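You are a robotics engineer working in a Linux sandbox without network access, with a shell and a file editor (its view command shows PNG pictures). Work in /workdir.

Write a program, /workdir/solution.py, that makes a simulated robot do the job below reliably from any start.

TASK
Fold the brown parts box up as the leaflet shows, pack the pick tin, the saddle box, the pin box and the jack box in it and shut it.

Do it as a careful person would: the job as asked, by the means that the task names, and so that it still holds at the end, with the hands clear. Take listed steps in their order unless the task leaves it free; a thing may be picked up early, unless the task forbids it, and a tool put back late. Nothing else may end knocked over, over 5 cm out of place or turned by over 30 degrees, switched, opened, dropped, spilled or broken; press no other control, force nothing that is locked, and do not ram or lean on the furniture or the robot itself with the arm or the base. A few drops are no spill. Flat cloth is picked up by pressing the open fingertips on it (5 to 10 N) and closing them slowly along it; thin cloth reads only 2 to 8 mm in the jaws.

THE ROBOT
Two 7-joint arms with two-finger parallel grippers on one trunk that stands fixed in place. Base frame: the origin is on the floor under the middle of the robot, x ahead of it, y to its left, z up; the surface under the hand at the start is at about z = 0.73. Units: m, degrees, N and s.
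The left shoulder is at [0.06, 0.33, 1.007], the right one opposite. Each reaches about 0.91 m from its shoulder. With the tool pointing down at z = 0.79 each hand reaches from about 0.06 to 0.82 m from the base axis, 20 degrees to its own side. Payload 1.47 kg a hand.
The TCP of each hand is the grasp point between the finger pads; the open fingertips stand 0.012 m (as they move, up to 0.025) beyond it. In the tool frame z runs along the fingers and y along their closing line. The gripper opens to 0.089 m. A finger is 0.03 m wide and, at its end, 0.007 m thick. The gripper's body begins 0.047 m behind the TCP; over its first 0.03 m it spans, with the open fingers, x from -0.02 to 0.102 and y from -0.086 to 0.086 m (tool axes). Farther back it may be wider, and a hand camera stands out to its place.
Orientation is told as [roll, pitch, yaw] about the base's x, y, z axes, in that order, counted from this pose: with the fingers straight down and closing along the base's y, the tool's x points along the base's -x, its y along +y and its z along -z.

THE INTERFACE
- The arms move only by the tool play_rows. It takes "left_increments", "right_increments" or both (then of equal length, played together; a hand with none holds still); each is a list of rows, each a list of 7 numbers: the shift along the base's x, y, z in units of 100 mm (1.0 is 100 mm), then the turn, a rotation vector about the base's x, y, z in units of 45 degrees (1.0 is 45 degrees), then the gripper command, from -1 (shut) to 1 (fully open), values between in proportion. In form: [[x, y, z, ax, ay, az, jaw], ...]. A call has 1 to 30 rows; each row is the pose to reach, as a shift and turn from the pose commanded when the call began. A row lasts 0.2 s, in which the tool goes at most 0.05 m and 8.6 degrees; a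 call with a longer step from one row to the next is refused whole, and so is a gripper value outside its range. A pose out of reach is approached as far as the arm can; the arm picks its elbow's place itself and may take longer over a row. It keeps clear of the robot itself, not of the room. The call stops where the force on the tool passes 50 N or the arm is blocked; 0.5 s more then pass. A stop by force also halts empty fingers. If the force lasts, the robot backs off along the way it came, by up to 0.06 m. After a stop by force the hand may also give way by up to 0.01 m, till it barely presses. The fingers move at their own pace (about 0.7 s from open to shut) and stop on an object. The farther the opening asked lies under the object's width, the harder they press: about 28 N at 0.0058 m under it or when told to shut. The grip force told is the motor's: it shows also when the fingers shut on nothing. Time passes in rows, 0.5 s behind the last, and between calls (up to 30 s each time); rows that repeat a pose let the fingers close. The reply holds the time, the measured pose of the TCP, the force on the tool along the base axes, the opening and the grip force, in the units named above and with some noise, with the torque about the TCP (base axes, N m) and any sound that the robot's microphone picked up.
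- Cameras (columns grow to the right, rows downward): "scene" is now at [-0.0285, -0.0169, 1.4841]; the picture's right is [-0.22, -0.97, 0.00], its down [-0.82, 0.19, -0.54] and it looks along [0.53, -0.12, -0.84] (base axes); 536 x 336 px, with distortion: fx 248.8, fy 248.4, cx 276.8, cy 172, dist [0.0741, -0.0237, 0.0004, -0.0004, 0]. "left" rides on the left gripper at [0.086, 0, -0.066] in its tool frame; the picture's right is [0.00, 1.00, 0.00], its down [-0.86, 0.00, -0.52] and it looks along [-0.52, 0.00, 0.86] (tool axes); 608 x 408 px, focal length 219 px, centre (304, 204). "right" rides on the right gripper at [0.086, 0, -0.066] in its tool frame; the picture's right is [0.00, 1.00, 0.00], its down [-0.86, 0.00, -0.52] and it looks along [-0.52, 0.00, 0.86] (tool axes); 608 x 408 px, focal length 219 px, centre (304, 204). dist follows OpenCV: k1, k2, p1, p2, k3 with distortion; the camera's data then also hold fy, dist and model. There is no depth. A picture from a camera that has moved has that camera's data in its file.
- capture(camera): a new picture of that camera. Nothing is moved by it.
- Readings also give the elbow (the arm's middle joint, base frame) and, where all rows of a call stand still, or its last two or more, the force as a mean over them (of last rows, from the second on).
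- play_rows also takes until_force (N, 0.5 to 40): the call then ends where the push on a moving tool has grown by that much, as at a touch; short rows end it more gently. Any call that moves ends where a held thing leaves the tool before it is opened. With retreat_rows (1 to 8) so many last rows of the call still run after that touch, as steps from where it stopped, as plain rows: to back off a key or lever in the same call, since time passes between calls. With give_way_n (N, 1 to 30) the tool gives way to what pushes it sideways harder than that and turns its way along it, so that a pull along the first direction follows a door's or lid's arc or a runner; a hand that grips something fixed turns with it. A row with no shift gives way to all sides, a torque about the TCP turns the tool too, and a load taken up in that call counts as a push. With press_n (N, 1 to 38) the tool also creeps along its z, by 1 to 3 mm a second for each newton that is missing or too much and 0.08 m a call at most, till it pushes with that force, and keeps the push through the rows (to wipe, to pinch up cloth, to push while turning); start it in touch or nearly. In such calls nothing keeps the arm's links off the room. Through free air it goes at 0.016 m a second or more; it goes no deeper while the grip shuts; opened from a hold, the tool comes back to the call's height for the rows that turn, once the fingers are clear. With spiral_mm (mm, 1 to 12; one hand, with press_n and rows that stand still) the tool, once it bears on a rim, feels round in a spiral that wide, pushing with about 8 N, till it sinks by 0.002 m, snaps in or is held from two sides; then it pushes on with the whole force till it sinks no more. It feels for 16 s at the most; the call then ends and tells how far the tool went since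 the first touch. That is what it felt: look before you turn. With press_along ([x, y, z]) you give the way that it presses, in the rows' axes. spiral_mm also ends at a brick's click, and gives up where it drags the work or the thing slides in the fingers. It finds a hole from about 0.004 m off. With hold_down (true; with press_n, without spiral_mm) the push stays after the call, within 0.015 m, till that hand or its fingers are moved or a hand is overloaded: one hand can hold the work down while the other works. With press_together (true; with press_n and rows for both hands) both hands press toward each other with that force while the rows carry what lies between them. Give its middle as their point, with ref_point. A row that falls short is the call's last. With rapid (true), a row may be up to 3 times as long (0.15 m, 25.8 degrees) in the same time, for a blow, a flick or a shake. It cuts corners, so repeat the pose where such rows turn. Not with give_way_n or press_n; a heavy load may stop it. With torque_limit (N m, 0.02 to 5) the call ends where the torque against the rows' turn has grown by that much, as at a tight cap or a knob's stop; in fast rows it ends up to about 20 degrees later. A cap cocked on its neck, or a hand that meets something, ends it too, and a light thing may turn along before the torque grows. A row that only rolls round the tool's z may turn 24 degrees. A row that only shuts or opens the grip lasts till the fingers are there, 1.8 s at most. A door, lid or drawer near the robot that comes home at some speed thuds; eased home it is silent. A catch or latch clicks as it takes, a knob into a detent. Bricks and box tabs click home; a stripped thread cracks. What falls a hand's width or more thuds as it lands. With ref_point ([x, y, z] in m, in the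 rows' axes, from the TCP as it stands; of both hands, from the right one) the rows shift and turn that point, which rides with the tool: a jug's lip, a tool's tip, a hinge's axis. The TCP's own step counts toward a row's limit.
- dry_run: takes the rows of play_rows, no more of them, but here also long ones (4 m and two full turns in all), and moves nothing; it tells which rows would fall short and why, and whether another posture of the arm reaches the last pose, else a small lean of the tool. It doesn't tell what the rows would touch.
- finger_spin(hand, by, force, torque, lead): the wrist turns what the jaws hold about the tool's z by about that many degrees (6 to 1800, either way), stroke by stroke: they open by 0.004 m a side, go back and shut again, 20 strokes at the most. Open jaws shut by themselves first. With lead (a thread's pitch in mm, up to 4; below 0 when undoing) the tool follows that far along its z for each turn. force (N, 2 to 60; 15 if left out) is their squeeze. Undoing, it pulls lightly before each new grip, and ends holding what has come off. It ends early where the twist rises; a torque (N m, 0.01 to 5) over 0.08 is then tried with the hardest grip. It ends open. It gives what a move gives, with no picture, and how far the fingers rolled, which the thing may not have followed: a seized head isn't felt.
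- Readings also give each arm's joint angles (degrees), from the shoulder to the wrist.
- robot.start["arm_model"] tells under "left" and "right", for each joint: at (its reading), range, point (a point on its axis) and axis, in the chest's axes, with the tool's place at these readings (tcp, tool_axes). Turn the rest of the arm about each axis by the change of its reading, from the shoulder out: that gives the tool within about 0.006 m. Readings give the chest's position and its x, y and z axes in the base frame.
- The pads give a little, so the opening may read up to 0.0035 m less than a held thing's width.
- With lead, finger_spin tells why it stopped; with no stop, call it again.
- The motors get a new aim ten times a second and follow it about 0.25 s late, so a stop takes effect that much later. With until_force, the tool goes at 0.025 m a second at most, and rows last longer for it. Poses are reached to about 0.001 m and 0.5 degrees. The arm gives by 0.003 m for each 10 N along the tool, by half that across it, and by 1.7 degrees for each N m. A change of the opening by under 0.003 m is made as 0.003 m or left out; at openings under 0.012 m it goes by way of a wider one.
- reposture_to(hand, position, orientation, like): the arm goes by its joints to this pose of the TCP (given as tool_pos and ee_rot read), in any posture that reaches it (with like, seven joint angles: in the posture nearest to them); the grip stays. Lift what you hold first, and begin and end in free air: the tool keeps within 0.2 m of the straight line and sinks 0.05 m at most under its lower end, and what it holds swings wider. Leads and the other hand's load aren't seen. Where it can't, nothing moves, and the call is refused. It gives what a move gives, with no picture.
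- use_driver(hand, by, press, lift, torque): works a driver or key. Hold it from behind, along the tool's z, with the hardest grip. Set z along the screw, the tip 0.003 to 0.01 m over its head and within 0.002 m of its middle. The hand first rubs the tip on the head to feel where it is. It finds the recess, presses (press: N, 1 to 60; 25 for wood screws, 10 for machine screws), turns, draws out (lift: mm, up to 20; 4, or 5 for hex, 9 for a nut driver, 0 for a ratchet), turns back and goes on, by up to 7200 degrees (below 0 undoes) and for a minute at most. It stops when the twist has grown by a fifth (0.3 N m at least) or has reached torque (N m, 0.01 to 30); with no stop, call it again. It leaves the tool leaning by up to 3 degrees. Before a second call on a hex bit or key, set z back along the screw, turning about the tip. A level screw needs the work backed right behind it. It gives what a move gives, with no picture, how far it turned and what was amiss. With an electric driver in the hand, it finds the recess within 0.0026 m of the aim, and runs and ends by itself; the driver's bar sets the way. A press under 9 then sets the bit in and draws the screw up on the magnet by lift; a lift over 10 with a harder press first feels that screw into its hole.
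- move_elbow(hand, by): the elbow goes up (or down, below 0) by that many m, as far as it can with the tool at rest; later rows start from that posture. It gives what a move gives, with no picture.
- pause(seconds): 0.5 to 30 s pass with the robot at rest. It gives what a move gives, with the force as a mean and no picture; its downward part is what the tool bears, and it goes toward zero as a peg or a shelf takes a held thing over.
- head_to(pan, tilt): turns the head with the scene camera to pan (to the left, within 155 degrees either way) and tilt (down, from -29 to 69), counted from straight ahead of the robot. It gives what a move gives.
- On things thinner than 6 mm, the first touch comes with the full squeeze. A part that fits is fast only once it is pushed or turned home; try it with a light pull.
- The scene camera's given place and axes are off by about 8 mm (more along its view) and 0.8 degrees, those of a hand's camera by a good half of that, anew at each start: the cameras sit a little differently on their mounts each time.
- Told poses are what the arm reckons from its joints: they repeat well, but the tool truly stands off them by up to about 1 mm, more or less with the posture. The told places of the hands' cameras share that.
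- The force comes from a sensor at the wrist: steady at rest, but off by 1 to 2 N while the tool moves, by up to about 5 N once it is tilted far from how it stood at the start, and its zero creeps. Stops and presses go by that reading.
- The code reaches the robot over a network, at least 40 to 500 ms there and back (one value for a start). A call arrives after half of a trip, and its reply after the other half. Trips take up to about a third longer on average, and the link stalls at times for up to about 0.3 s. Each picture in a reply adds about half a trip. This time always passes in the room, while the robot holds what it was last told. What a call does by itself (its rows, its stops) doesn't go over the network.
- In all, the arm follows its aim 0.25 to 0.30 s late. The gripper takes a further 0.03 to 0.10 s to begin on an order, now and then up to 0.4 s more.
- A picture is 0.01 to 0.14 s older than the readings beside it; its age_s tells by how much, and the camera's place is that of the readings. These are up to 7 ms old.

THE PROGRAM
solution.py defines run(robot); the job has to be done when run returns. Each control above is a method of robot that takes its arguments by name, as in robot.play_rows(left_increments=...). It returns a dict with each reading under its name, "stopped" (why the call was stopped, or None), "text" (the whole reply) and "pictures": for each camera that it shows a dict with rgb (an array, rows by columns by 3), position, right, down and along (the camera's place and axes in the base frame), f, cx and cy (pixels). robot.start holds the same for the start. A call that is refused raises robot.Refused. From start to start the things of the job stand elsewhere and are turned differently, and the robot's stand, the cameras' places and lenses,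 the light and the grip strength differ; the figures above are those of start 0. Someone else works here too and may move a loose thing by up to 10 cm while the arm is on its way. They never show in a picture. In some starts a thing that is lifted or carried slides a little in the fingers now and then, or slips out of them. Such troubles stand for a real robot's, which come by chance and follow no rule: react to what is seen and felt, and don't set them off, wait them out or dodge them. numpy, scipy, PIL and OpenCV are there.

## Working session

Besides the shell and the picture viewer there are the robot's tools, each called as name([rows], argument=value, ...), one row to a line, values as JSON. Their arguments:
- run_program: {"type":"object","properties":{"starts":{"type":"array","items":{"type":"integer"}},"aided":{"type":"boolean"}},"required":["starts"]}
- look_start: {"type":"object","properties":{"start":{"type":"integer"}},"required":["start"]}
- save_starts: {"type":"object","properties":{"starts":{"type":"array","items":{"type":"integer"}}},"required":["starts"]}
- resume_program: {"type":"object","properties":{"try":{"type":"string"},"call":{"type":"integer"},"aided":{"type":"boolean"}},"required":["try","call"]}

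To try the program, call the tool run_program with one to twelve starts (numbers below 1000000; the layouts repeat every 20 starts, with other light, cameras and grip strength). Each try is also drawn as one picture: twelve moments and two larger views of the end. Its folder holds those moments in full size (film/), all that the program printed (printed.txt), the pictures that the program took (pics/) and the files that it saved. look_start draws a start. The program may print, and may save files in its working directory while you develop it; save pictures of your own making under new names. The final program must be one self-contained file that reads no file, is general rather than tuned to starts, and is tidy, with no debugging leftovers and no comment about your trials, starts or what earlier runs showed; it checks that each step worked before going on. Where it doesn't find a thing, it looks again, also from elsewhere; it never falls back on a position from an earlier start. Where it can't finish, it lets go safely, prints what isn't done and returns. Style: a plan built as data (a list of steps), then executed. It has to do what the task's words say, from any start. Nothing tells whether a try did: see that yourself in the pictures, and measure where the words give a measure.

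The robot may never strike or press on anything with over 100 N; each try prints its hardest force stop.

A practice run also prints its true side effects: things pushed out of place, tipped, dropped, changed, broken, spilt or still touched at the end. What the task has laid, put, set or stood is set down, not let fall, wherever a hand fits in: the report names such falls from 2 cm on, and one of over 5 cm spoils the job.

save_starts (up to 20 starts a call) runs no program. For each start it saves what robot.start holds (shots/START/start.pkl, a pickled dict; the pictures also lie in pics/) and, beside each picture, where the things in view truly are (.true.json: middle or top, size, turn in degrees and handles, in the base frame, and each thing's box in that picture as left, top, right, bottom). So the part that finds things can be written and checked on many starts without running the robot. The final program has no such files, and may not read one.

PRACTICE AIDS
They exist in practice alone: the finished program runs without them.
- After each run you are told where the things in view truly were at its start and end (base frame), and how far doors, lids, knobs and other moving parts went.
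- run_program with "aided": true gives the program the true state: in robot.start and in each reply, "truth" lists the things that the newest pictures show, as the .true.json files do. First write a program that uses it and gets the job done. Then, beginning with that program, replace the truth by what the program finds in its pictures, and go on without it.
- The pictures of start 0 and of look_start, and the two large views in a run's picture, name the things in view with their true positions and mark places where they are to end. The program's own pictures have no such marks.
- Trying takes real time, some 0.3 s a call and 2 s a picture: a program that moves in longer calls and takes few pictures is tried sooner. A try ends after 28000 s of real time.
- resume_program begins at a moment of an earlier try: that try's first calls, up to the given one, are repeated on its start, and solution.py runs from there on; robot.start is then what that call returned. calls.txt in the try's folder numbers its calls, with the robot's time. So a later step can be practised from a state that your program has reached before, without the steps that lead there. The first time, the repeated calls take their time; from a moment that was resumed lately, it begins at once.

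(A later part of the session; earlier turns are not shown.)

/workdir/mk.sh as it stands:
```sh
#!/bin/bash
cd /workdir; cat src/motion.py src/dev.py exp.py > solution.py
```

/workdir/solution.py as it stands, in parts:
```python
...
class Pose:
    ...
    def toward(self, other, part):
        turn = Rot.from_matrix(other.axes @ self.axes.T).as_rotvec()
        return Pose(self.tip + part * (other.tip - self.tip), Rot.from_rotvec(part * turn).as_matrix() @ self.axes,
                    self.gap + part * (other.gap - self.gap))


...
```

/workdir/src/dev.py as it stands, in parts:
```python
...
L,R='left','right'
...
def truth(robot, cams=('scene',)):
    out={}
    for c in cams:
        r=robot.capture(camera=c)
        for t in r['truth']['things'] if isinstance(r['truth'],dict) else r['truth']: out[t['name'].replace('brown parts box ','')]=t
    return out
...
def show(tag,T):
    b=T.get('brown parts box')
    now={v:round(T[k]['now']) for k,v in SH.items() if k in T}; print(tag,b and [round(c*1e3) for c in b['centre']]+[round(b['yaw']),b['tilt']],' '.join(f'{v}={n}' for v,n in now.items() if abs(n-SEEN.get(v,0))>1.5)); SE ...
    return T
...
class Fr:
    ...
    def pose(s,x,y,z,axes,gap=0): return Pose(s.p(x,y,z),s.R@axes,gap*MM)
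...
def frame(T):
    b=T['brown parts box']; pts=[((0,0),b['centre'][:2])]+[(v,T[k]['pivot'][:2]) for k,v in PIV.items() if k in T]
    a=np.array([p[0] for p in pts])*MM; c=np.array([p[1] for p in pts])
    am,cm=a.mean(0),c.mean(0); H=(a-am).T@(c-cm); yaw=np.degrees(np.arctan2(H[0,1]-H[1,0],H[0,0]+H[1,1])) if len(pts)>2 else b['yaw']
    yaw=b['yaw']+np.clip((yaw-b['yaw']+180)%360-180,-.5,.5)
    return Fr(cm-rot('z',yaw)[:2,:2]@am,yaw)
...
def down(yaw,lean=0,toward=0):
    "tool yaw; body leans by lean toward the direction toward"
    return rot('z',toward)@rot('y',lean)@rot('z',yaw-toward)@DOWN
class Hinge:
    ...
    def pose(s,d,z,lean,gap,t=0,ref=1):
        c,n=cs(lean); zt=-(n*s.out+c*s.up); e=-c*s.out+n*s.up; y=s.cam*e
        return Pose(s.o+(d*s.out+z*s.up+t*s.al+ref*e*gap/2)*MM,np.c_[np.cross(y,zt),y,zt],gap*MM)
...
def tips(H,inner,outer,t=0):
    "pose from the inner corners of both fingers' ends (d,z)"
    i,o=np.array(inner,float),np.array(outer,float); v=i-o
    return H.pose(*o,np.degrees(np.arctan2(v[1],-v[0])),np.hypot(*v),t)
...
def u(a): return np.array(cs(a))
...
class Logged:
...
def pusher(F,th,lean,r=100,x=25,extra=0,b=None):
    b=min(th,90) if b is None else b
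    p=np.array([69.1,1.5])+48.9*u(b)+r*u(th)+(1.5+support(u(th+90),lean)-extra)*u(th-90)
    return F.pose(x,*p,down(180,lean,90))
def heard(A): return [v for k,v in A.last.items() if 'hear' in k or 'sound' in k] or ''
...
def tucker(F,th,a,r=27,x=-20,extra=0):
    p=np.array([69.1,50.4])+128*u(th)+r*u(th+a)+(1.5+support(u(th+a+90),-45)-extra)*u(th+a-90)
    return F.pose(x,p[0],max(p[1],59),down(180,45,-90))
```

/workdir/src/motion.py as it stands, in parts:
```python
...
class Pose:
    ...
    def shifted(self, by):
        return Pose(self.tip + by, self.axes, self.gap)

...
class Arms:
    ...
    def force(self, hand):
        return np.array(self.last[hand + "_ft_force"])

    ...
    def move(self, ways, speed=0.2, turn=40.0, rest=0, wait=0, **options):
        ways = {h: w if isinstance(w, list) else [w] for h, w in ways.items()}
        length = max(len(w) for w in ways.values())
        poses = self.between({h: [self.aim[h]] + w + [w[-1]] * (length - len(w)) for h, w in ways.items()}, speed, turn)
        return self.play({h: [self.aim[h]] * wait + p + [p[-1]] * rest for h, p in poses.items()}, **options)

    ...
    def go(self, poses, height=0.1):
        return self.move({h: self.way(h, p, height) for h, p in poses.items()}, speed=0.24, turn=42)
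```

View /workdir/runs/054_start0/film.png

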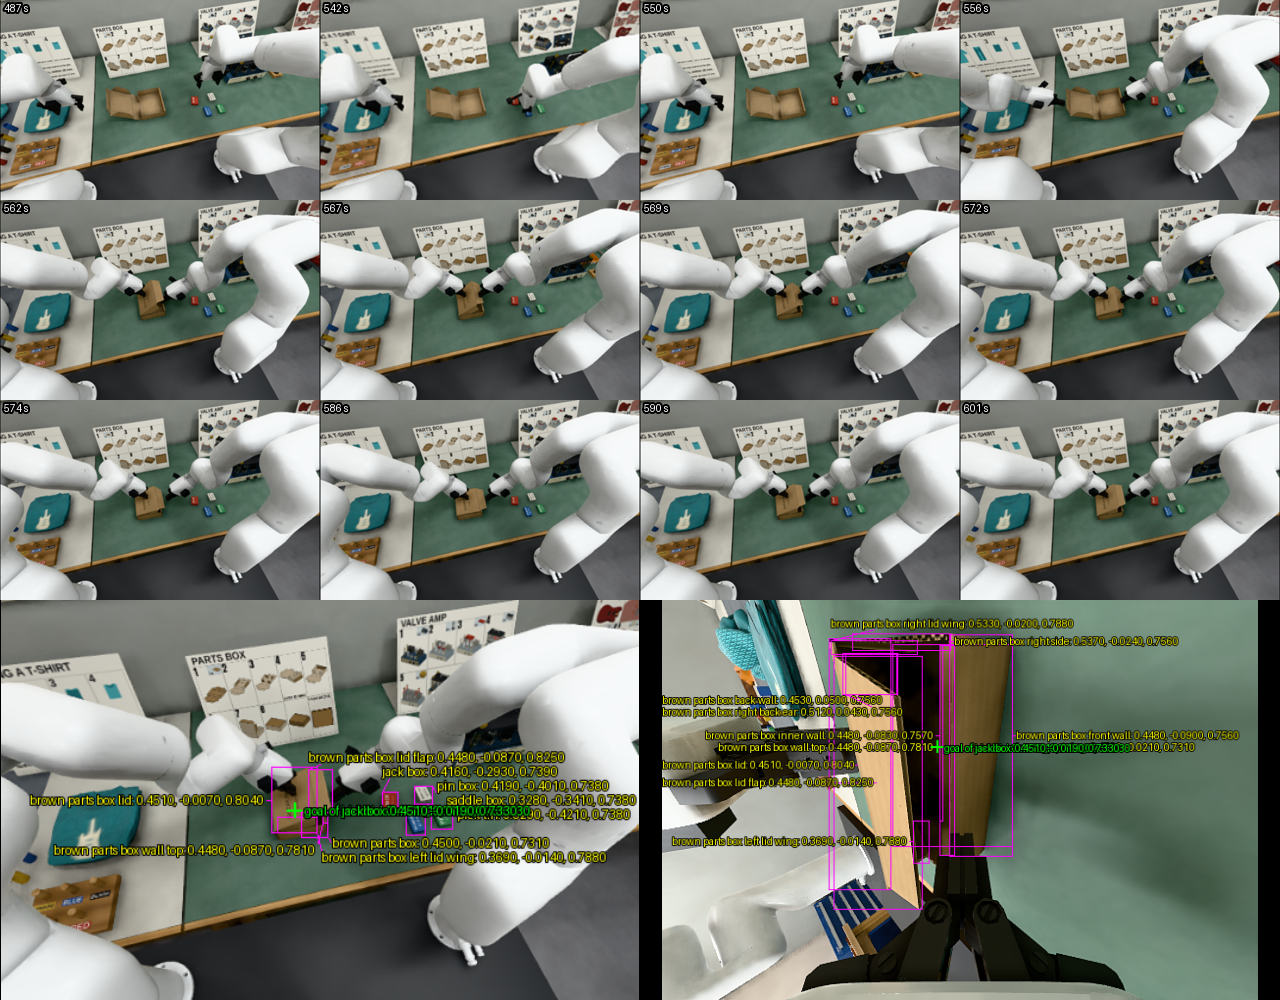

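```bash
cd /workdir && sed -n '283,316p' runs/054_start0/calls.txt | tr '\n' ';'; echo; sed -n '283,316p' runs/053_start0/calls.txt | tr '\n' ';'; head -5 runs/054_start0/log.txt | cut -c1-200
```

```text
283 485.6 s play_rows;284 487.1 s reposture_to;285 487.2 s capture;286 487.3 s capture;287 491.6 s play_rows;288 493.2 s play_rows;289 494.7 s play_rows;290 496.3 s pause;291 497.9 s play_rows;292 499.5 s play_rows;293 503.7 s play_rows;294 505.3 s play_rows;295 509.7 s play_rows;296 511.3 s pause;297 512.9 s play_rows;298 514.5 s play_rows;299 518.9 s play_rows;300 520.5 s play_rows;301 524.9 s play_rows;302 526.5 s pause;303 528.1 s play_rows;304 529.7 s play_rows;305 533.1 s play_rows;306 534.7 s play_rows;307 538.3 s play_rows;308 539.9 s pause;309 541.5 s play_rows;310 543.1 s play_rows;311 547.5 s play_rows;312 549.9 s reposture_to;313 549.9 s capture;314 550.0 s capture;315 554.5 s play_rows;316 556.3 s play_rows;
283 485.6 s play_rows;284 487.1 s reposture_to;285 487.2 s capture;286 487.3 s capture;287 491.6 s play_rows;288 493.2 s play_rows;289 496.8 s play_rows;290 498.4 s pause;291 500.0 s play_rows;292 501.8 s play_rows;293 506.0 s play_rows;294 507.6 s play_rows;295 512.0 s play_rows;296 513.5 s pause;297 515.2 s play_rows;298 516.8 s play_rows;299 521.0 s play_rows;300 522.8 s play_rows;301 527.2 s play_rows;302 528.8 s pause;303 530.4 s play_rows;304 532.0 s play_rows;305 535.4 s play_rows;306 537.1 s play_rows;307 540.7 s play_rows;308 542.2 s pause;309 543.9 s play_rows;310 545.5 s play_rows;311 549.9 s play_rows;312 551.0 s reposture_to;313 551.1 s capture;554.5 play_rows [] None 
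   l q=[6.1, 12.6, -12.5, 134.2, 59.5, 58.7, -50.4] p=[0.4738, 0.2345, 0.8228] f=[1.2, 0.5, 0.9] o=0.0 
   r q=[19.6, 11.1, -8.4, 141.9, 80.4, 52.9, -55.8] p=[0.4294, -0.109, 0.8131] f=[0.7, 0.1, -0.5] o=0.0 {"left joints allow a turn about the tool's z of": [120.0, -220.0], "right joints allow a turn a
556.3 play_rows [] None 
   r q=[19.2, 13.7, -8.1, 141.2, 82.2, 53.3, -58.5] p=[0.4294, -0.1085, 0.8009] f=[-3.6, -0.8, 11.6] o=0.0 {"right joints allow a turn about the tool's z of": [230.0, -110.0]}
```

```bash
cd /workdir
cat >> src/dev.py <<'EOF'
def clamp(F,th,extra=0,gap=84,back=71.5):
    O=np.array([back,32.]); B=np.array([69.1,50.4])+(1.5-extra)*u(th-90)-O; b=B@u(th); r=-b+np.sqrt(b*b-B@B+gap**2)
    return tips(Hinge(F,(0,0),(0,1),cam=1),O+B+r*u(th),O)
EOF
cat > exp.py <<'EOF'
def run(robot):
    robot=Logged(robot); A=Arms(robot); F=frame(truth(robot)); ax=down(180,52,-90)
    def s(tag): print(tag,F.R.T@A.force(L),F.R.T@A.force(R),round(A.last['left_opening']*1e3),heard(A),end=' '); show('',truth(robot,('scene','left','right'))); assert A.force(L)[2]<25
    A.go({R:F.pose(0,-60,68,ax),L:pusher(F,41,45,extra=-45,r=135,x=0)},.17); A.move({R:[F.pose(0,-60,58,ax),F.pose(0,-60,51,ax)]},speed=.03,rest=2); s('hold')
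    A.move({L:pusher(F,39,45,x=0,extra=-8)},speed=.1)
    A.move({L:[pusher(F,t,45,r=np.interp(t,(41,90,138),(100,80,68)),x=0) for t in np.linspace(45,138,9)]},speed=.08); s(138)
    A.move({L:clamp(F,138)},speed=.04); s('clamp')
    A.move({R:[F.pose(0,-61,62,ax),F.pose(0,-100,75,ax),F.pose(0,-100,150,down(180,45,-90)),tucker(F,138,40,x=0,extra=-10)]},speed=.1); s('over')
    for way in (((138,50),(139,65),(140,80)),((142,95),(145,106)),((150,107),(155,108)),((160,108),(164,108))):
        A.move({L:[clamp(F,t,1) for t,a in way],R:[tucker(F,t,a,x=0) for t,a in way]},speed=.04); s(way[-1])
    A.move({R:F.pose(0,-100,70,down(180,45,-90))},speed=.04); s('off')
    A.move({L:[clamp(F,t,2) for t in (170,175,180)]},speed=.02); s(180)
    A.move({L:clamp(F,180,7)},speed=.02); robot.pause(seconds=8); s('deep')
    A.move({L:A.aim[L].shifted([0,.005,.03])},speed=.01); s('free'); robot.pause(seconds=10); s('later')
EOF
./mk.sh
```

```text
(no output)
```

resume_program(try="053_start0", call=313, aided=true)

```text
start 0: the program ran to its end; ended at 606 s after 57 calls; force stops 0; side effects: mo saddles was dropped, not set down; saddle box was let fall 8 cm into its place; picture: runs/055_start0/film.png
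truly, at the start (base frame, m): brown parts box middle [0.424, 0.0, 0.731], turned -104.0 degrees; pick tin middle [0.458, -0.197, 0.738], turned 12.0 degrees; brown parts box inside top [0.425, -0.001, 0.733], turned -104.0 degrees; saddle box middle [0.362, -0.173, 0.738], turned 10.0 degrees; pin box middle [0.55, -0.21, 0.738], turned -13.0 degrees; jack box middle [0.416, -0.293, 0.739], turned -17.0 degrees; brown parts box left side middle [0.45, 0.108, 0.731], turned to 0.0 degrees (shut 90.0, open 0.0); brown parts box left back ear middle [0.541, 0.085, 0.731], turned to 0.0 degrees (shut 90.0, open 0.0); brown parts box back wall middle [0.515, -0.022, 0.731], turned to -0.0 degrees (shut 90.0, open 0.0); brown parts box left front ear middle [0.358, 0.13, 0.731], turned to -0.0 degrees (shut 90.0, open 0.0); brown parts box front wall middle [0.332, 0.022, 0.731], turned to -0.0 degrees (shut 90.0, open 0.0); brown parts box wall top middle [0.305, 0.029, 0.731], turned to -0.0 degrees (shut 90.0, open 0.0); thumb nut middle [0.508, -0.572, 0.896], turned -90.0 degrees; brown parts box left lid wing middle [0.627, 0.053, 0.731], turned to 0.0 degrees (shut 90.0, open 0.0); brown parts box lid middle [0.601, -0.044, 0.731], turned to -0.0 degrees (shut 90.0, open 0.0); brown parts box right side middle [0.397, -0.108, 0.731], turned to 0.0 degrees (shut 90.0, open 0.0)
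truly, at the end (base frame, m): brown parts box middle [0.448, -0.048, 0.731], turned 0.0 degrees; pick tin middle [0.329, -0.421, 0.738], turned 0.0 degrees; saddle box middle [0.328, -0.341, 0.738], turned -1.0 degrees; pin box middle [0.419, -0.401, 0.738], turned 0.0 degrees; jack box middle [0.416, -0.293, 0.739], turned -17.0 degrees; brown parts box lid middle [0.448, -0.036, 0.8], turned to 76.6 degrees (shut 90.0, open 0.0); brown parts box lid flap middle [0.448, -0.103, 0.8], turned to 89.9 degrees (shut 90.0, open 0.0); brown parts box wall top middle [0.448, -0.114, 0.781], turned to 86.5 degrees (shut 90.0, open 0.0); brown parts box back wall middle [0.448, 0.023, 0.756], turned to 85.6 degrees (shut 90.0, open 0.0); brown parts box front wall middle [0.448, -0.117, 0.756], turned to 89.4 degrees (shut 90.0, open 0.0); brown parts box right back ear middle [0.508, 0.018, 0.756], turned to 89.3 degrees (shut 90.0, open 0.0); brown parts box right front ear middle [0.506, -0.114, 0.756], turned to 89.6 degrees (shut 90.0, open 0.0); brown parts box right lid wing middle [0.531, -0.045, 0.783], turned to 88.8 degrees (shut 90.0, open 0.0); brown parts box left lid wing middle [0.366, -0.044, 0.783], turned to 90.2 degrees (shut 90.0, open 0.0); brown parts box right side middle [0.535, -0.048, 0.756], turned to 89.2 degrees (shut 90.0, open 0.0); brown parts box left side middle [0.361, -0.047, 0.756], turned to 89.0 degrees (shut 90.0, open 0.0)
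truly, parts that move: brown parts box left side turns from 90 (shut) to 0 (open) degrees: 0 at the start, 0 to 89 on the way, 89 at the end; brown parts box left back ear turns from 90 (shut) to 0 (open) degrees: 0 at the start, 0 to 90 on the way, 90 at the end; brown parts box back wall turns from 90 (shut) to 0 (open) degrees: -0 at the start, -0 to 90.5 on the way, 85.6 at the end; brown parts box left front ear turns from 90 (shut) to 0 (open) degrees: -0 at the start, -0 to -0 on the way, -0 at the end; brown parts box front wall turns from 90 (shut) to 0 (open) degrees: -0 at the start, -0 to 90.4 on the way, 89.4 at the end; brown parts box wall top turns from 90 (shut) to 0 (open) degrees: -0 at the start, -0 to 86.5 on the way, 86.5 at the end; brown parts box left lid wing turns from 90 (shut) to 0 (open) degrees: 0 at the start, 0 to 90.9 on the way, 90.2 at the end; brown parts box lid turns from 90 (shut) to 0 (open) degrees: -0 at the start, -0 to 76.7 on the way, 76.6 at the end
hold [1.2 0.8 0.9] [-2.5 -1.  11.9] 0   [450, -31, 731, 0, 0] LS=89 RS=89 RFE=90 RBE=85 FW=90 WT=81 IW=98 LW=91 RW=89 FL=46
138 [2.1 1.8 2.6] [-2.1 -0.6 11.8] 0   [450, -30, 731, 0, 0] LBE=90 BW=90 LID=47
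clamp [1.6 1.6 1.9] [-1.8 -0.8 11.3] 82   [450, -31, 731, 0, 0] RBE=90
over [0.8 1.2 2.4] [ 0.4 -0.1 -0.1] 82   [450, -33, 731, 0, 0] 
(140, 80) [1.2 2.5 0.7] [ 0.9 -1.3  1.7] 86   [450, -28, 731, 0, 0] LID=53 FL=71
(145, 106) [1.3 5.  0.2] [ 0.1 -3.2  2.8] 84   [450, -28, 731, 0, 0] BW=87 LID=60 FL=89
(155, 108) [1.1 4.6 0.4] [-0.1 -3.3  1.7] 84   [450, -30, 731, 0, 0] BW=85 LID=73
(164, 108) [-1.2  6.8  5.1] [ 0.6 -4.7  5.7] 85   [450, -30, 731, 0, 0] LID=76 FL=91
off [0.8 1.1 1.1] [ 0.1  0.3 -0.2] 83   [450, -35, 731, 0, 0] 
180 [ 2.4  0.8 11.5] [ 0.2  0.3 -0.3] 85   [451, -37, 731, 0, 0] WT=86 IW=93
deep [-1.4  5.1 18.4] [ 0.2  0.3 -0.1] 85   [451, -37, 731, 0, 0] 
free [ 0.8  0.3 -0.2] [ 0.2  0.2 -0.2] 84   [448, -48, 731, 0, 0] 
later [ 0.8  0.3 -0.2] [ 0.2  0.2 -0.2] 84   [448, -48, 731, 0, 0]
```

```bash
cd /workdir && sed -i 's/O=np.array(\[back,32.\])/O=np.array([back,45.])/; s/def clamp(F,th,extra=0,gap=84,back=71.5)/def clamp(F,th,extra=0,gap=76,back=70.5)/' src/dev.py && python3 - <<'EOF'
s=open('exp.py').read()
s=s.replace("(((138,50),(139,65),(140,80)),((142,95),(145,106)),((150,107),(155,108)),((160,108),(164,108)))","(((138,50),(139,65),(140,80)),((142,95),(145,112)),((150,114),(155,115)),((159,115),),((164,113),))").replace("tucker(F,t,a,x=0)","tucker(F,t,a,r=32,x=0)").replace("tucker(F,138,40,x=0","tucker(F,138,40,r=30,x=0")
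s=s.replace("A.aim[L].shifted([0,.005,.03])","[A.aim[L].shifted([0,.006,.005]),A.aim[L].shifted([0,.012,.035])]")
open('exp.py','w').write(s)
EOF
./mk.sh
```

```text
(no output)
```

resume_program(try="053_start0", call=313, aided=true)

```text
start 0: the program ran to its end; ended at 605 s after 60 calls; force stops 0; side effects: mo saddles was dropped, not set down; saddle box was let fall 8 cm into its place; picture: runs/056_start0/film.png
truly, at the start (base frame, m): brown parts box middle [0.424, 0.0, 0.731], turned -104.0 degrees; pick tin middle [0.458, -0.197, 0.738], turned 12.0 degrees; brown parts box inside top [0.425, -0.001, 0.733], turned -104.0 degrees; saddle box middle [0.362, -0.173, 0.738], turned 10.0 degrees; pin box middle [0.55, -0.21, 0.738], turned -13.0 degrees; jack box middle [0.416, -0.293, 0.739], turned -17.0 degrees; brown parts box left side middle [0.45, 0.108, 0.731], turned to 0.0 degrees (shut 90.0, open 0.0); brown parts box left back ear middle [0.541, 0.085, 0.731], turned to 0.0 degrees (shut 90.0, open 0.0); brown parts box back wall middle [0.515, -0.022, 0.731], turned to -0.0 degrees (shut 90.0, open 0.0); brown parts box left front ear middle [0.358, 0.13, 0.731], turned to -0.0 degrees (shut 90.0, open 0.0); brown parts box front wall middle [0.332, 0.022, 0.731], turned to -0.0 degrees (shut 90.0, open 0.0); brown parts box wall top middle [0.305, 0.029, 0.731], turned to -0.0 degrees (shut 90.0, open 0.0); thumb nut middle [0.508, -0.572, 0.896], turned -90.0 degrees; brown parts box left lid wing middle [0.627, 0.053, 0.731], turned to 0.0 degrees (shut 90.0, open 0.0); brown parts box lid middle [0.601, -0.044, 0.731], turned to -0.0 degrees (shut 90.0, open 0.0); brown parts box right side middle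 [0.397, -0.108, 0.731], turned to 0.0 degrees (shut 90.0, open 0.0)
truly, at the end (base frame, m): brown parts box middle [0.45, -0.032, 0.731], turned 0.0 degrees; pick tin middle [0.329, -0.421, 0.738], turned 0.0 degrees; saddle box middle [0.328, -0.341, 0.738], turned -1.0 degrees; pin box middle [0.419, -0.401, 0.738], turned 0.0 degrees; jack box middle [0.416, -0.293, 0.739], turned -17.0 degrees; brown parts box wall top middle [0.45, -0.098, 0.781], turned to 82.1 degrees (shut 90.0, open 0.0); brown parts box lid middle [0.45, -0.025, 0.777], turned to 95.4 degrees (shut 90.0, open 0.0); brown parts box back wall middle [0.45, 0.038, 0.756], turned to 87.6 degrees (shut 90.0, open 0.0); brown parts box front wall middle [0.45, -0.101, 0.756], turned to 89.5 degrees (shut 90.0, open 0.0); brown parts box inner wall middle [0.45, -0.094, 0.757], turned to 97.0 degrees (shut 90.0, open 0.0); brown parts box lid flap middle [0.45, -0.089, 0.754], turned to 84.2 degrees (shut 90.0, open 0.0); brown parts box right back ear middle [0.509, 0.034, 0.756], turned to 89.4 degrees (shut 90.0, open 0.0); brown parts box right front ear middle [0.507, -0.098, 0.756], turned to 89.6 degrees (shut 90.0, open 0.0); brown parts box right lid wing middle [0.532, -0.027, 0.759], turned to 88.9 degrees (shut 90.0, open 0.0); brown parts box left side middle [0.363, -0.031, 0.756], turned to 89.8 degrees (shut 90.0, open 0.0); brown parts box right side middle [0.536, -0.032, 0.756], turned to 89.8 degrees (shut 90.0, open 0.0)
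truly, parts that move: brown parts box left side turns from 90 (shut) to 0 (open) degrees: 0 at the start, 0 to 89.8 on the way, 89.8 at the end; brown parts box left back ear turns from 90 (shut) to 0 (open) degrees: 0 at the start, 0 to 90 on the way, 90 at the end; brown parts box back wall turns from 90 (shut) to 0 (open) degrees: -0 at the start, -0 to 90.5 on the way, 87.6 at the end; brown parts box left front ear turns from 90 (shut) to 0 (open) degrees: -0 at the start, -0 to -0 on the way, -0 at the end; brown parts box front wall turns from 90 (shut) to 0 (open) degrees: -0 at the start, -0 to 89.5 on the way, 89.5 at the end; brown parts box wall top turns from 90 (shut) to 0 (open) degrees: -0 at the start, -0 to 82.2 on the way, 82.1 at the end; brown parts box left lid wing turns from 90 (shut) to 0 (open) degrees: 0 at the start, 0 to 90.9 on the way, 90.2 at the end; brown parts box lid turns from 90 (shut) to 0 (open) degrees: -0 at the start, -0 to 95.4 on the way, 95.4 at the end
hold [1.2 0.5 1. ] [-3.3 -0.1 11.9] 0   [450, -30, 731, 0, 0] LS=89 RS=89 LBE=84 FW=90 WT=81 IW=98 LW=91 RW=89 FL=46
138 [1.  1.5 2.7] [-2.8 -0.3 11.7] 0   [450, -30, 731, 0, 0] RFE=90 LBE=90 RBE=90 BW=90 LID=47
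clamp [0.5 1.6 2.2] [-2.9 -0.4 11.6] 76   [450, -30, 731, 0, 0] 
over [1.2 1.  2.2] [0.5 0.1 0.1] 76   [451, -35, 731, 0, 0] LID=44
(140, 80) [1.4 2.5 0.3] [ 0.8 -1.2  1.6] 76   [450, -29, 731, 0, 0] LID=52 FL=74
(145, 112) [ 1.6  3.8 -0.2] [ 0.5 -3.8  2.7] 77   [451, -29, 731, 0, 0] LID=59 FL=105
(155, 115) [ 1.3  4.5 -0.4] [ 1.1 -3.7  1.6] 77   [451, -28, 731, 0, 0] LID=67 FL=109
(159, 115) [ 1.4  4.2 -0.4] [ 0.6 -3.5  1.8] 77   [451, -28, 731, 0, 0] LID=71 FL=106
(164, 113) [0.7 3.8 0.5] [ 0.9 -2.9  0.3] 77   [451, -28, 732, 0, 0] LID=74 FL=103
off [1.3 1.5 2.1] [ 0.8  0.5 -0.4] 76   [451, -33, 731, 0, 0] BW=87 LID=77 FL=94
180 [-0.2  0.4  2.7] [ 0.7  0.5 -0.3] 76   [450, -35, 731, 0, 0] LID=93 FL=86
deep [-0.7  0.1  4. ] [ 0.8  0.5 -0.2] 77   [450, -34, 731, 0, 0] LID=95 FL=84
free [ 0.5  0.3 -0.1] [ 0.7  0.6 -0.3] 76   [450, -32, 731, 0, 0] 
later [ 0.5  0.3 -0.1] [ 0.7  0.6 -0.3] 76   [450, -32, 731, 0, 0]
```

```bash
cd /workdir
for r in 018 020 031 037 038 039; do echo "== $r"; awk '/^def run\(robot\)/{p=1} p' runs/${r}_start0/solution.py; done
```

```text
== 018
def run(robot):
    A=Arms(robot); t0=time.time()
    F=frame(truth(robot))
    for h in (L,R): A.jump(h,HOME[h].shifted([0,0,.05]))
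    park(A,robot)
    hold(A,R,F,0,0,0)
    H=Hinge(F,(-86.5,0),(-1,0),cam=1); side(A,L,H); home(A,R)
    A.move({L:H.at(90,0)})
    G=Fr((.42,.02),-90); drag(A,L,F,G); H=Hinge(G,(-86.5,0),(-1,0),cam=1)
    A.move({L:H.at(50,0)}); A.move({L:H.at(50,30)}); A.move({L:H.at(50,30,70)})
    F=frame(show('moved',truth(robot)))
    hold(A,L,F,0,0,180)
    H=Hinge(F,(86.5,0),(1,0),cam=-1); side(A,R,H); home(A,L)
    A.move({R:H.at(90,0)});A.move({R:H.at(50,0)}); A.move({R:H.at(50,30)}); A.move({R:H.at(50,30,70)})
    F=frame(show('two',truth(robot)))
    print('time',time.time()-t0)
== 020
def run(robot):
    A=Arms(robot); t0=time.time()
    F=frame(truth(robot))
    H={L:Hinge(F,(-86.5,0),(-1,0),cam=1),R:Hinge(F,(86.5,0),(1,0),cam=-1)}
    def P(h,d,z,l=15): return H[h].pose(d,z,l,0,ref=0)
    A.go({h:P(h,58,22) for h in H},.07)
    path=[(12,28),(-6,26),(-18,25)]
    for end in ([(-27,21)],[(-27,21),(-32,15)],[(-27,21),(-33,10)]):
        A.move({h:[P(h,*p) for p in path+end] for h in H},speed=.05)
        for h in H: H[h].pr(A,h,'press',0)
        show('held',truth(robot))
        A.move({h:[P(h,*p) for p in path[::-1]+[(50,26)]] for h in H},speed=.08)
        show('rel',truth(robot))
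    print('time',time.time()-t0)
== 031
def run(robot):
    A=Arms(robot); t0=time.time()
    F=frame(truth(robot))
    press(A,F,12,7)
    F=frame(show('sides',truth(robot)))
    H=Hinge(F,(86.5,0),(1,0),cam=-1)
    A.go({L:HOME[L],R:H.at(90,30,60)},.08); A.move({R:[H.at(90,30),H.at(90,0)]})
    G=Fr((.45,.02),0); drag(A,R,F,G); H=Hinge(G,(86.5,0),(1,0),cam=-1)
    A.move({R:[H.at(90,30),H.at(90,30,65)]})
    F=frame(show('turned',truth(robot)))
    home(A,R)
    hold(A,R,F,0,0,-90,lean=20); ears(A,L,F,1,wait=3); home(A,L,R)
    hold(A,L,F,0,8,90,lean=25); ears(A,R,F,-1); A.move({R:A.aim[R].shifted([0,-.02,.06])})
    show('ears',truth(robot,('scene','right')))
    print('time',time.time()-t0)
== 037
def run(robot):
    A=Arms(robot); resume(A,'031_start0')
    F=frame(truth(robot))
    hold(A,L,F,0,18,90,go=False,deep=16)
    F=frame(show('',truth(robot)))
    H=Hinge(F,(0,-69.1),(0,-1),cam=-1); h=R
    def s(tag,ref=1): H.pr(A,h,tag,ref); show('',truth(robot))
    z0=pry(A,R,H,103,((-3,20,10),(-10,36,18),(-22,49,27),(-36,56,35)))
    A.move({h:[H.pose(85,48,38,50),H.pose(105,35,38,40)]},speed=.04); A.move({h:H.pose(110,z0+5.4,38,24)},speed=.06); s('back')
    for p in ((85,8,38,24),(72,24,42,24),(58,40,42,24),(38,55,30,24)):
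        A.move({h:H.pose(*p)},speed=.05); s(p)
    A.move({h:[H.pose(60,40,42,24),H.pose(76,26,42,24)]},speed=.05); A.move({h:[H.pose(115,40,42,24),H.pose(115,40,25,0,ref=0),H.pose(85,30,25,0,ref=0)]},speed=.1); s('off')
    for p in ((65,45),(45,60),(15,72),(-10,75),(-30,65),(-40,50),(-42,35),(-38,27)):
        A.move({h:H.pose(*p,20,0,ref=0)},speed=.05); s(p,0)
== 038
def run(robot):
    A=Arms(robot); resume(A,'037_start0')
    F=frame(truth(robot))
    H=Hinge(F,(0,-69.1),(0,-1),cam=-1); h=R
    def s(tag,ref=1): H.pr(A,h,tag,ref); show('',truth(robot))
    A.move({h:H.pose(-33,21,15,0,ref=0)},speed=.04,rest=10); s('more',0)
    A.move({h:[H.pose(*p,20,0,ref=0) for p in ((-42,35),(-40,50),(-30,65),(-10,80),(15,85),(40,85))]},speed=.05); s('rel',0)
    A.move({h:[H.pose(70,90,30,0,ref=0),H.pose(62,55,50,80)]},speed=.12)
    A.move({h:H.pose(32,28,50,80)},speed=.06); s('straddle')
    for p in ((16,33,50,80),(1,36,50,80),(1,34,48,58)):
        A.move({h:H.pose(*p)},speed=.04); s(p)
    for i,o in (((-43,53),(1,22)),((-41,32),(1,17)),((-28,18),(1,15)),((-16,15),(1,15)),((-9,15),(1.5,15)),((-4,15),(-3,15))):
        A.move({h:tips(H,i,o)},speed=.04,turn=25); s(i)
    print([k for k in A.last if k not in robot.start])
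    A.move({h:H.pose(-3.5,15,0,40,ref=0)},speed=.04); s('open')
== 039
def run(robot):
    A=Arms(robot); resume(A,'038_start0')
    F=frame(truth(robot))
    H=Hinge(F,(0,-69.1),(0,-1),cam=-1); h=R
    def s(tag,ref=1): H.pr(A,h,tag,ref); show('',truth(robot))
    d=H.where(A,h,0)[0]; print(A.last['right_finger_force'])
    A.move({h:H.pose(d,15,0,0,ref=0)},rest=10); s('sq'); print(A.last['right_finger_force'])
    for l in (6,-4,10,-4,12,0):
        d=H.where(A,h,0)[0]
        A.move({h:H.pose(d,15,l,0,ref=0)},turn=15,rest=1); s(l)
        if 'click' in A.last['text']: print(A.last['text'])
    A.move({h:H.pose(-8,15,0,60,ref=0)},speed=.04); s('open')
```

```bash
cd /workdir && for r in 020 031 037 038 039; do echo "== $r"; cut -c1-170 runs/${r}_start0/printed.txt; done
```

```text
== 020
press  [-19.9  22.7  -0.8] [14.1  6.7  1.7] 0.0 
press  [-20.9  21.6   0.6] [13.6  5.  -1.8] 0.0 
held box ([0.424, 0.021, 0.731], -91.0, 0) LS=139 RS=139 LFE=-4 RFE=-3 LBE=-4
rel box ([0.424, 0.02, 0.732], -91.0, 0) LS=71 RS=70 LFE=-1 RFE=-1 LBE=-1 RBE=-1
press  [-21.5  21.7  -1.4] [23.4 17.9  4.4] 0.0 
press  [-22.   20.3   1.4] [24.3 20.  -6.4] 0.0 
held box ([0.425, 0.021, 0.731], -91.0, 0) LS=142 RS=142 LFE=-7 RFE=-7 LBE=-7
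rel box ([0.424, 0.021, 0.732], -91.0, 0) LS=76 RS=76 LFE=-1 RFE=-1 LBE=-1 RBE=-1
press  [-22.2  21.1  -1.2] [25.7 27.7  9.4] 0.0 
press  [-23.   19.5   1.1] [ 27.1  29.6 -10. ] 0.0 
held box ([0.426, 0.021, 0.731], -91.0, 0) LS=143 RS=143 LFE=-10 RFE=-9 LBE=-10
rel box ([0.426, 0.02, 0.732], -91.0, 0) LS=80 RS=79 LFE=-1 LBE=-1
time 12.146420240402222
== 031
pressed box ([0.427, 0.021, 0.731], -90.0, 0) LS=150 RS=151 LFE=-36 RFE=-36 LBE=-36 RBE=-37
sides box ([0.425, 0.023, 0.732], -91.0, 0) LS=58 RS=88 LFE=-7 RFE=-16 LBE=-7 RBE=-16
turned box ([0.451, 0.019, 0.731], 0.0, 0) LS=71 RS=88 RFE=-16 LBE=-12 RBE=-16
hold [3.  1.  7.7] [-4.  -2.  18.7]
ear [1.  0.9 0.3]  box ([0.453, 0.02, 0.731], 0.0, 0) LS=86 RS=88 LFE=-11 RFE=-16 LBE=139 RBE=-16
ear [0.3 0.6 0.5]  box ([0.453, 0.02, 0.731], 0.0, 0) LS=84 RS=87 LFE=-11 RFE=-16 LBE=79 RBE=135
hold [2.  7.7 8.4] [-6.7  5.4 24.1]
ear [ 0.7 -0.7  0.2]  box ([0.454, 0.016, 0.731], -1.0, 0) LS=86 RS=85 LFE=141 RFE=-16 LBE=79 RBE=77
ear [ 0.2 -0.5  0.2]  box ([0.455, 0.016, 0.731], -1.0, 0) LS=83 RS=89 LFE=71 RFE=137 LBE=79 RBE=77
ears box ([0.455, 0.016, 0.731], -1.0, 0) LS=83 RS=84 LFE=71 RFE=69 LBE=79 RBE=77
time 41.41354751586914
== 037
hold [ 3.3 16.8  6.9] [ 0.5 -1.9 25. ]
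 [457, 15, 731, -1, 0] LS=83 RS=84 LFE=71 RFE=69 LBE=79 RBE=77
top  [62.8 56.4  0.6] [-0.2 -0.1 -0.1] 49.7 
 [457, 16, 731, -1, 0] WT=10 IW=-2
back  [109.8   5.6  -0.1] [-0.4  0.4  0.3] 23.7 
 [457, 16, 731, -1, 0] 
(85, 8, 38, 24)  [84.9  8.2 -0.6] [ 0.8 -0.1  0.6] 23.7 
 [457, 17, 731, -1, 0] FW=3 WT=16 IW=3
(72, 24, 42, 24)  [72.5 24.3 -0.2] [ 2.1 -0.6  0.2] 24.1 
 [457, 17, 731, -1, 0] FW=11 WT=22 IW=6
(58, 40, 42, 24)  [60.1 39.7 -0.6] [ 3.8 -0.4  0.3] 24.1 
 [457, 17, 731, -1, 0] FW=21 WT=25 IW=8
(38, 55, 30, 24)  [39.6 55.7 -0.6] [3.7 0.7 0.2] 24.1 
 [457, 17, 731, -1, 0] LS=78 RS=77 LFE=75 RFE=74 FW=45 WT=23 IW=6
off  [90.6 31.1 -0.2] [ 8.9  5.2 -3.2] 0.0 
 [457, 17, 731, -1, 0] LFE=71 RFE=69 FW=3 WT=33 IW=13
(65, 45)  [67.1 46.9  0.6] [3.5 3.8 0.1] 0.0 
 [457, 17, 731, -1, 0] FW=5 WT=58
(45, 60)  [46.2 60.5  0.3] [ 2.5  3.3 -1.2] 0.0 
 [457, 17, 731, -1, 0] FW=19 WT=65
(15, 72)  [15.3 72.2 -0.3] [2.5 1.  0.3] 0.0 
 [457, 17, 731, -1, 0] LS=76 RS=75 LFE=73 RFE=72 FW=43 WT=68 IW=11
(-10, 75)  [-10.2  75.3  -0.6] [1.7 0.9 0.1] 0.0 
 [457, 17, 731, -1, 0] LFE=82 RFE=81 FW=65 WT=65 IW=9
(-30, 65)  [-30.8  66.9  -0.1] [ 0.8  4.  -0.1] 0.0 
 [457, 17, 731, -1, 0] LS=78 RS=78 LFE=98 RFE=99 FW=80 WT=68
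(-40, 50)  [-40.9  51.5  -0.3] [ 0.3  3.6 -0.9] 0.0 
 [457, 17, 731, -1, 0] LS=88 RS=89 LFE=92 RFE=91 FW=88 WT=86 IW=12
(-42, 35)  [-43.4  39.5   0.5] [ 0.1  7.7 -0.4] 0.0 
 [457, 17, 731, -1, 0] LS=90 LFE=90 FW=90 WT=98 IW=18
(-38, 27)  [-41.3  31.3   0.7] [-2.5  7.7  0.4] 0.0 
 [457, 17, 731, -1, 0] IW=38
== 038
more  [-36.9  24.2  -0.2] [-3.   5.  -0.4] 0.0 
 [457, 17, 731, -1, 0] LS=90 RS=90 LFE=90 RFE=90 LBE=79 RBE=77 FW=90 WT=98 IW=51
rel  [39.6 85.1 -1. ] [0.1 0.2 0.2] 0.0 
 [457, 17, 731, -1, 0] LS=88 RS=88 LFE=85 RFE=85 FW=47 WT=55 IW=25
straddle  [32.2 27.9 -0.8] [-0.1  0.1  0.3] 80.3 
 [457, 17, 731, -1, 0] 
(16, 33, 50, 80)  [16.  33.5 -0.3] [ 1.  -0.5  1.2] 80.3 
 [457, 17, 731, -1, 0] RS=86 FW=63
(1, 36, 50, 80)  [ 2.3 36.5 -0.4] [ 2.4 -0.9  0.9] 80.9 
 [457, 17, 731, -1, 0] LS=86 LFE=89 RFE=89 FW=86
(1, 34, 48, 58)  [ 1.2 35.1 -0.7] [2.2 1.1 1.2] 58.0 
 [457, 17, 731, -1, 0] 
(-43, 53)  [ 1.5 23.3 -0.2] [1.5 1.4 0.2] 54.0 
 [457, 17, 731, -1, 0] WT=67 IW=28
(-41, 32)  [ 1.2 17.6 -0.5] [-0.6  1.2  0.6] 45.2 
 [457, 17, 731, -1, 0] LS=88 RS=88 WT=84 IW=36
(-28, 18)  [ 1.2 16.4  0.2] [ 0.7  3.4 -0.4] 30.0 
 [457, 17, 731, -1, 0] LS=90 RS=90 FW=88 WT=96 IW=50
(-16, 15)  [ 1.  16.7  0.6] [-2.4  3.9 -1.2] 21.6 
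 [458, 17, 731, -1, 0] IW=62
(-9, 15)  [ 3.4 16.8  0.8] [-3.6  1.9  1.3] 21.2 
 [458, 14, 732, -1, 0] IW=65
(-4, 15)  [ 3.9 16.9  0.8] [-3.   3.5  1.4] 21.2 
 [458, 14, 731, -1, 0] WT=94
["right joints allow a turn about the tool's z of"]
open  [16.1 15.   0.3] [-1.8  1.5  1.4] 40.4 
 [458, 14, 731, -1, 0] IW=59
== 039
26.1
sq  [ 0.6 16.8  1.4] [ 1.8  8.8 -3. ] 20.0 
 [458, 14, 731, 0, 0] LS=90 RS=90 RFE=90 LBE=79 RBE=77 FW=89 WT=89 IW=74
23.2
6  [-0.  16.8  1.5] [ 3.2  9.9 -1.9] 15.6 
 [459, 15, 731, 0, 0] WT=76 IW=94
-4  [ 0.  17.8  1.8] [ 2.3  6.9 -1.1] 15.6 
 [459, 15, 732, 0, 0] WT=72 IW=99
10  [-0.3 16.   2. ] [0.3 6.9 1.7] 12.3 
 [459, 15, 734, 0, 2] WT=70 IW=109
-4  [-0.5 17.4  1.6] [ 2.9  6.3 -1.6] 10.0 ['click, click']
 [459, 15, 732, -1, 0] WT=80 IW=101
time_s: 262.1
left_tool_pos: [0.4585, 0.0428, 0.7607]
left_ee_rot: [1.5, -18.0, -91.2]
left_ft_force: [0.9, 1.0, 3.3]
left_wrist_torque: [0.08, 0.04, 0.0]
left_opening: 0.0
left_finger_force: 21.8
left_joint angles: [9.6, 22.7, 23.4, 132.7, 21.0, 17.0, 100.0]
left_elbow: [0.2119, 0.2831, 1.259]
right_tool_pos: [0.4585, -0.0485, 0.772]
right_ee_rot: [2.6, 0.3, 179.3]
right_ft_force: [-1.6, -2.9, 6.3]
right_wrist_torque: [0.82, 0.37, 0.26]
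right_opening: 0.01
right_finger_force: 27.8
right_joint angles: [-83.7, -46.7, 115.3, 119.4, 52.7, 52.4, 1.7]
right_elbow: [0.0819, -0.098, 1.1922]
right joints allow a turn about the tool's z of: [180.0, -210.0]
chest position: [-0.0002, -0.0001, 1.0072]
chest axes: [[1.0, 0.0, 0.0001], [0.0, 1.0, 0.0001], [-0.0001, -0.0001, 1.0]]
head pan, tilt: [-13.0, 57.2]
heard: click, click
12  [ 0.5 14.8  1.8] [-3.4  4.2  2.1] 13.3 
 [459, 14, 734, -1, 3] 
0  [ 0.  15.2  0.9] [ 1.9  2.3 -0.6] 9.6 
 [458, 15, 731, -1, 0] 
open  [22.1 14.6  0.5] [ 0.2 -0.5  0.5] 60.5 
 [458, 15, 731, -1, 0] IW=98
```

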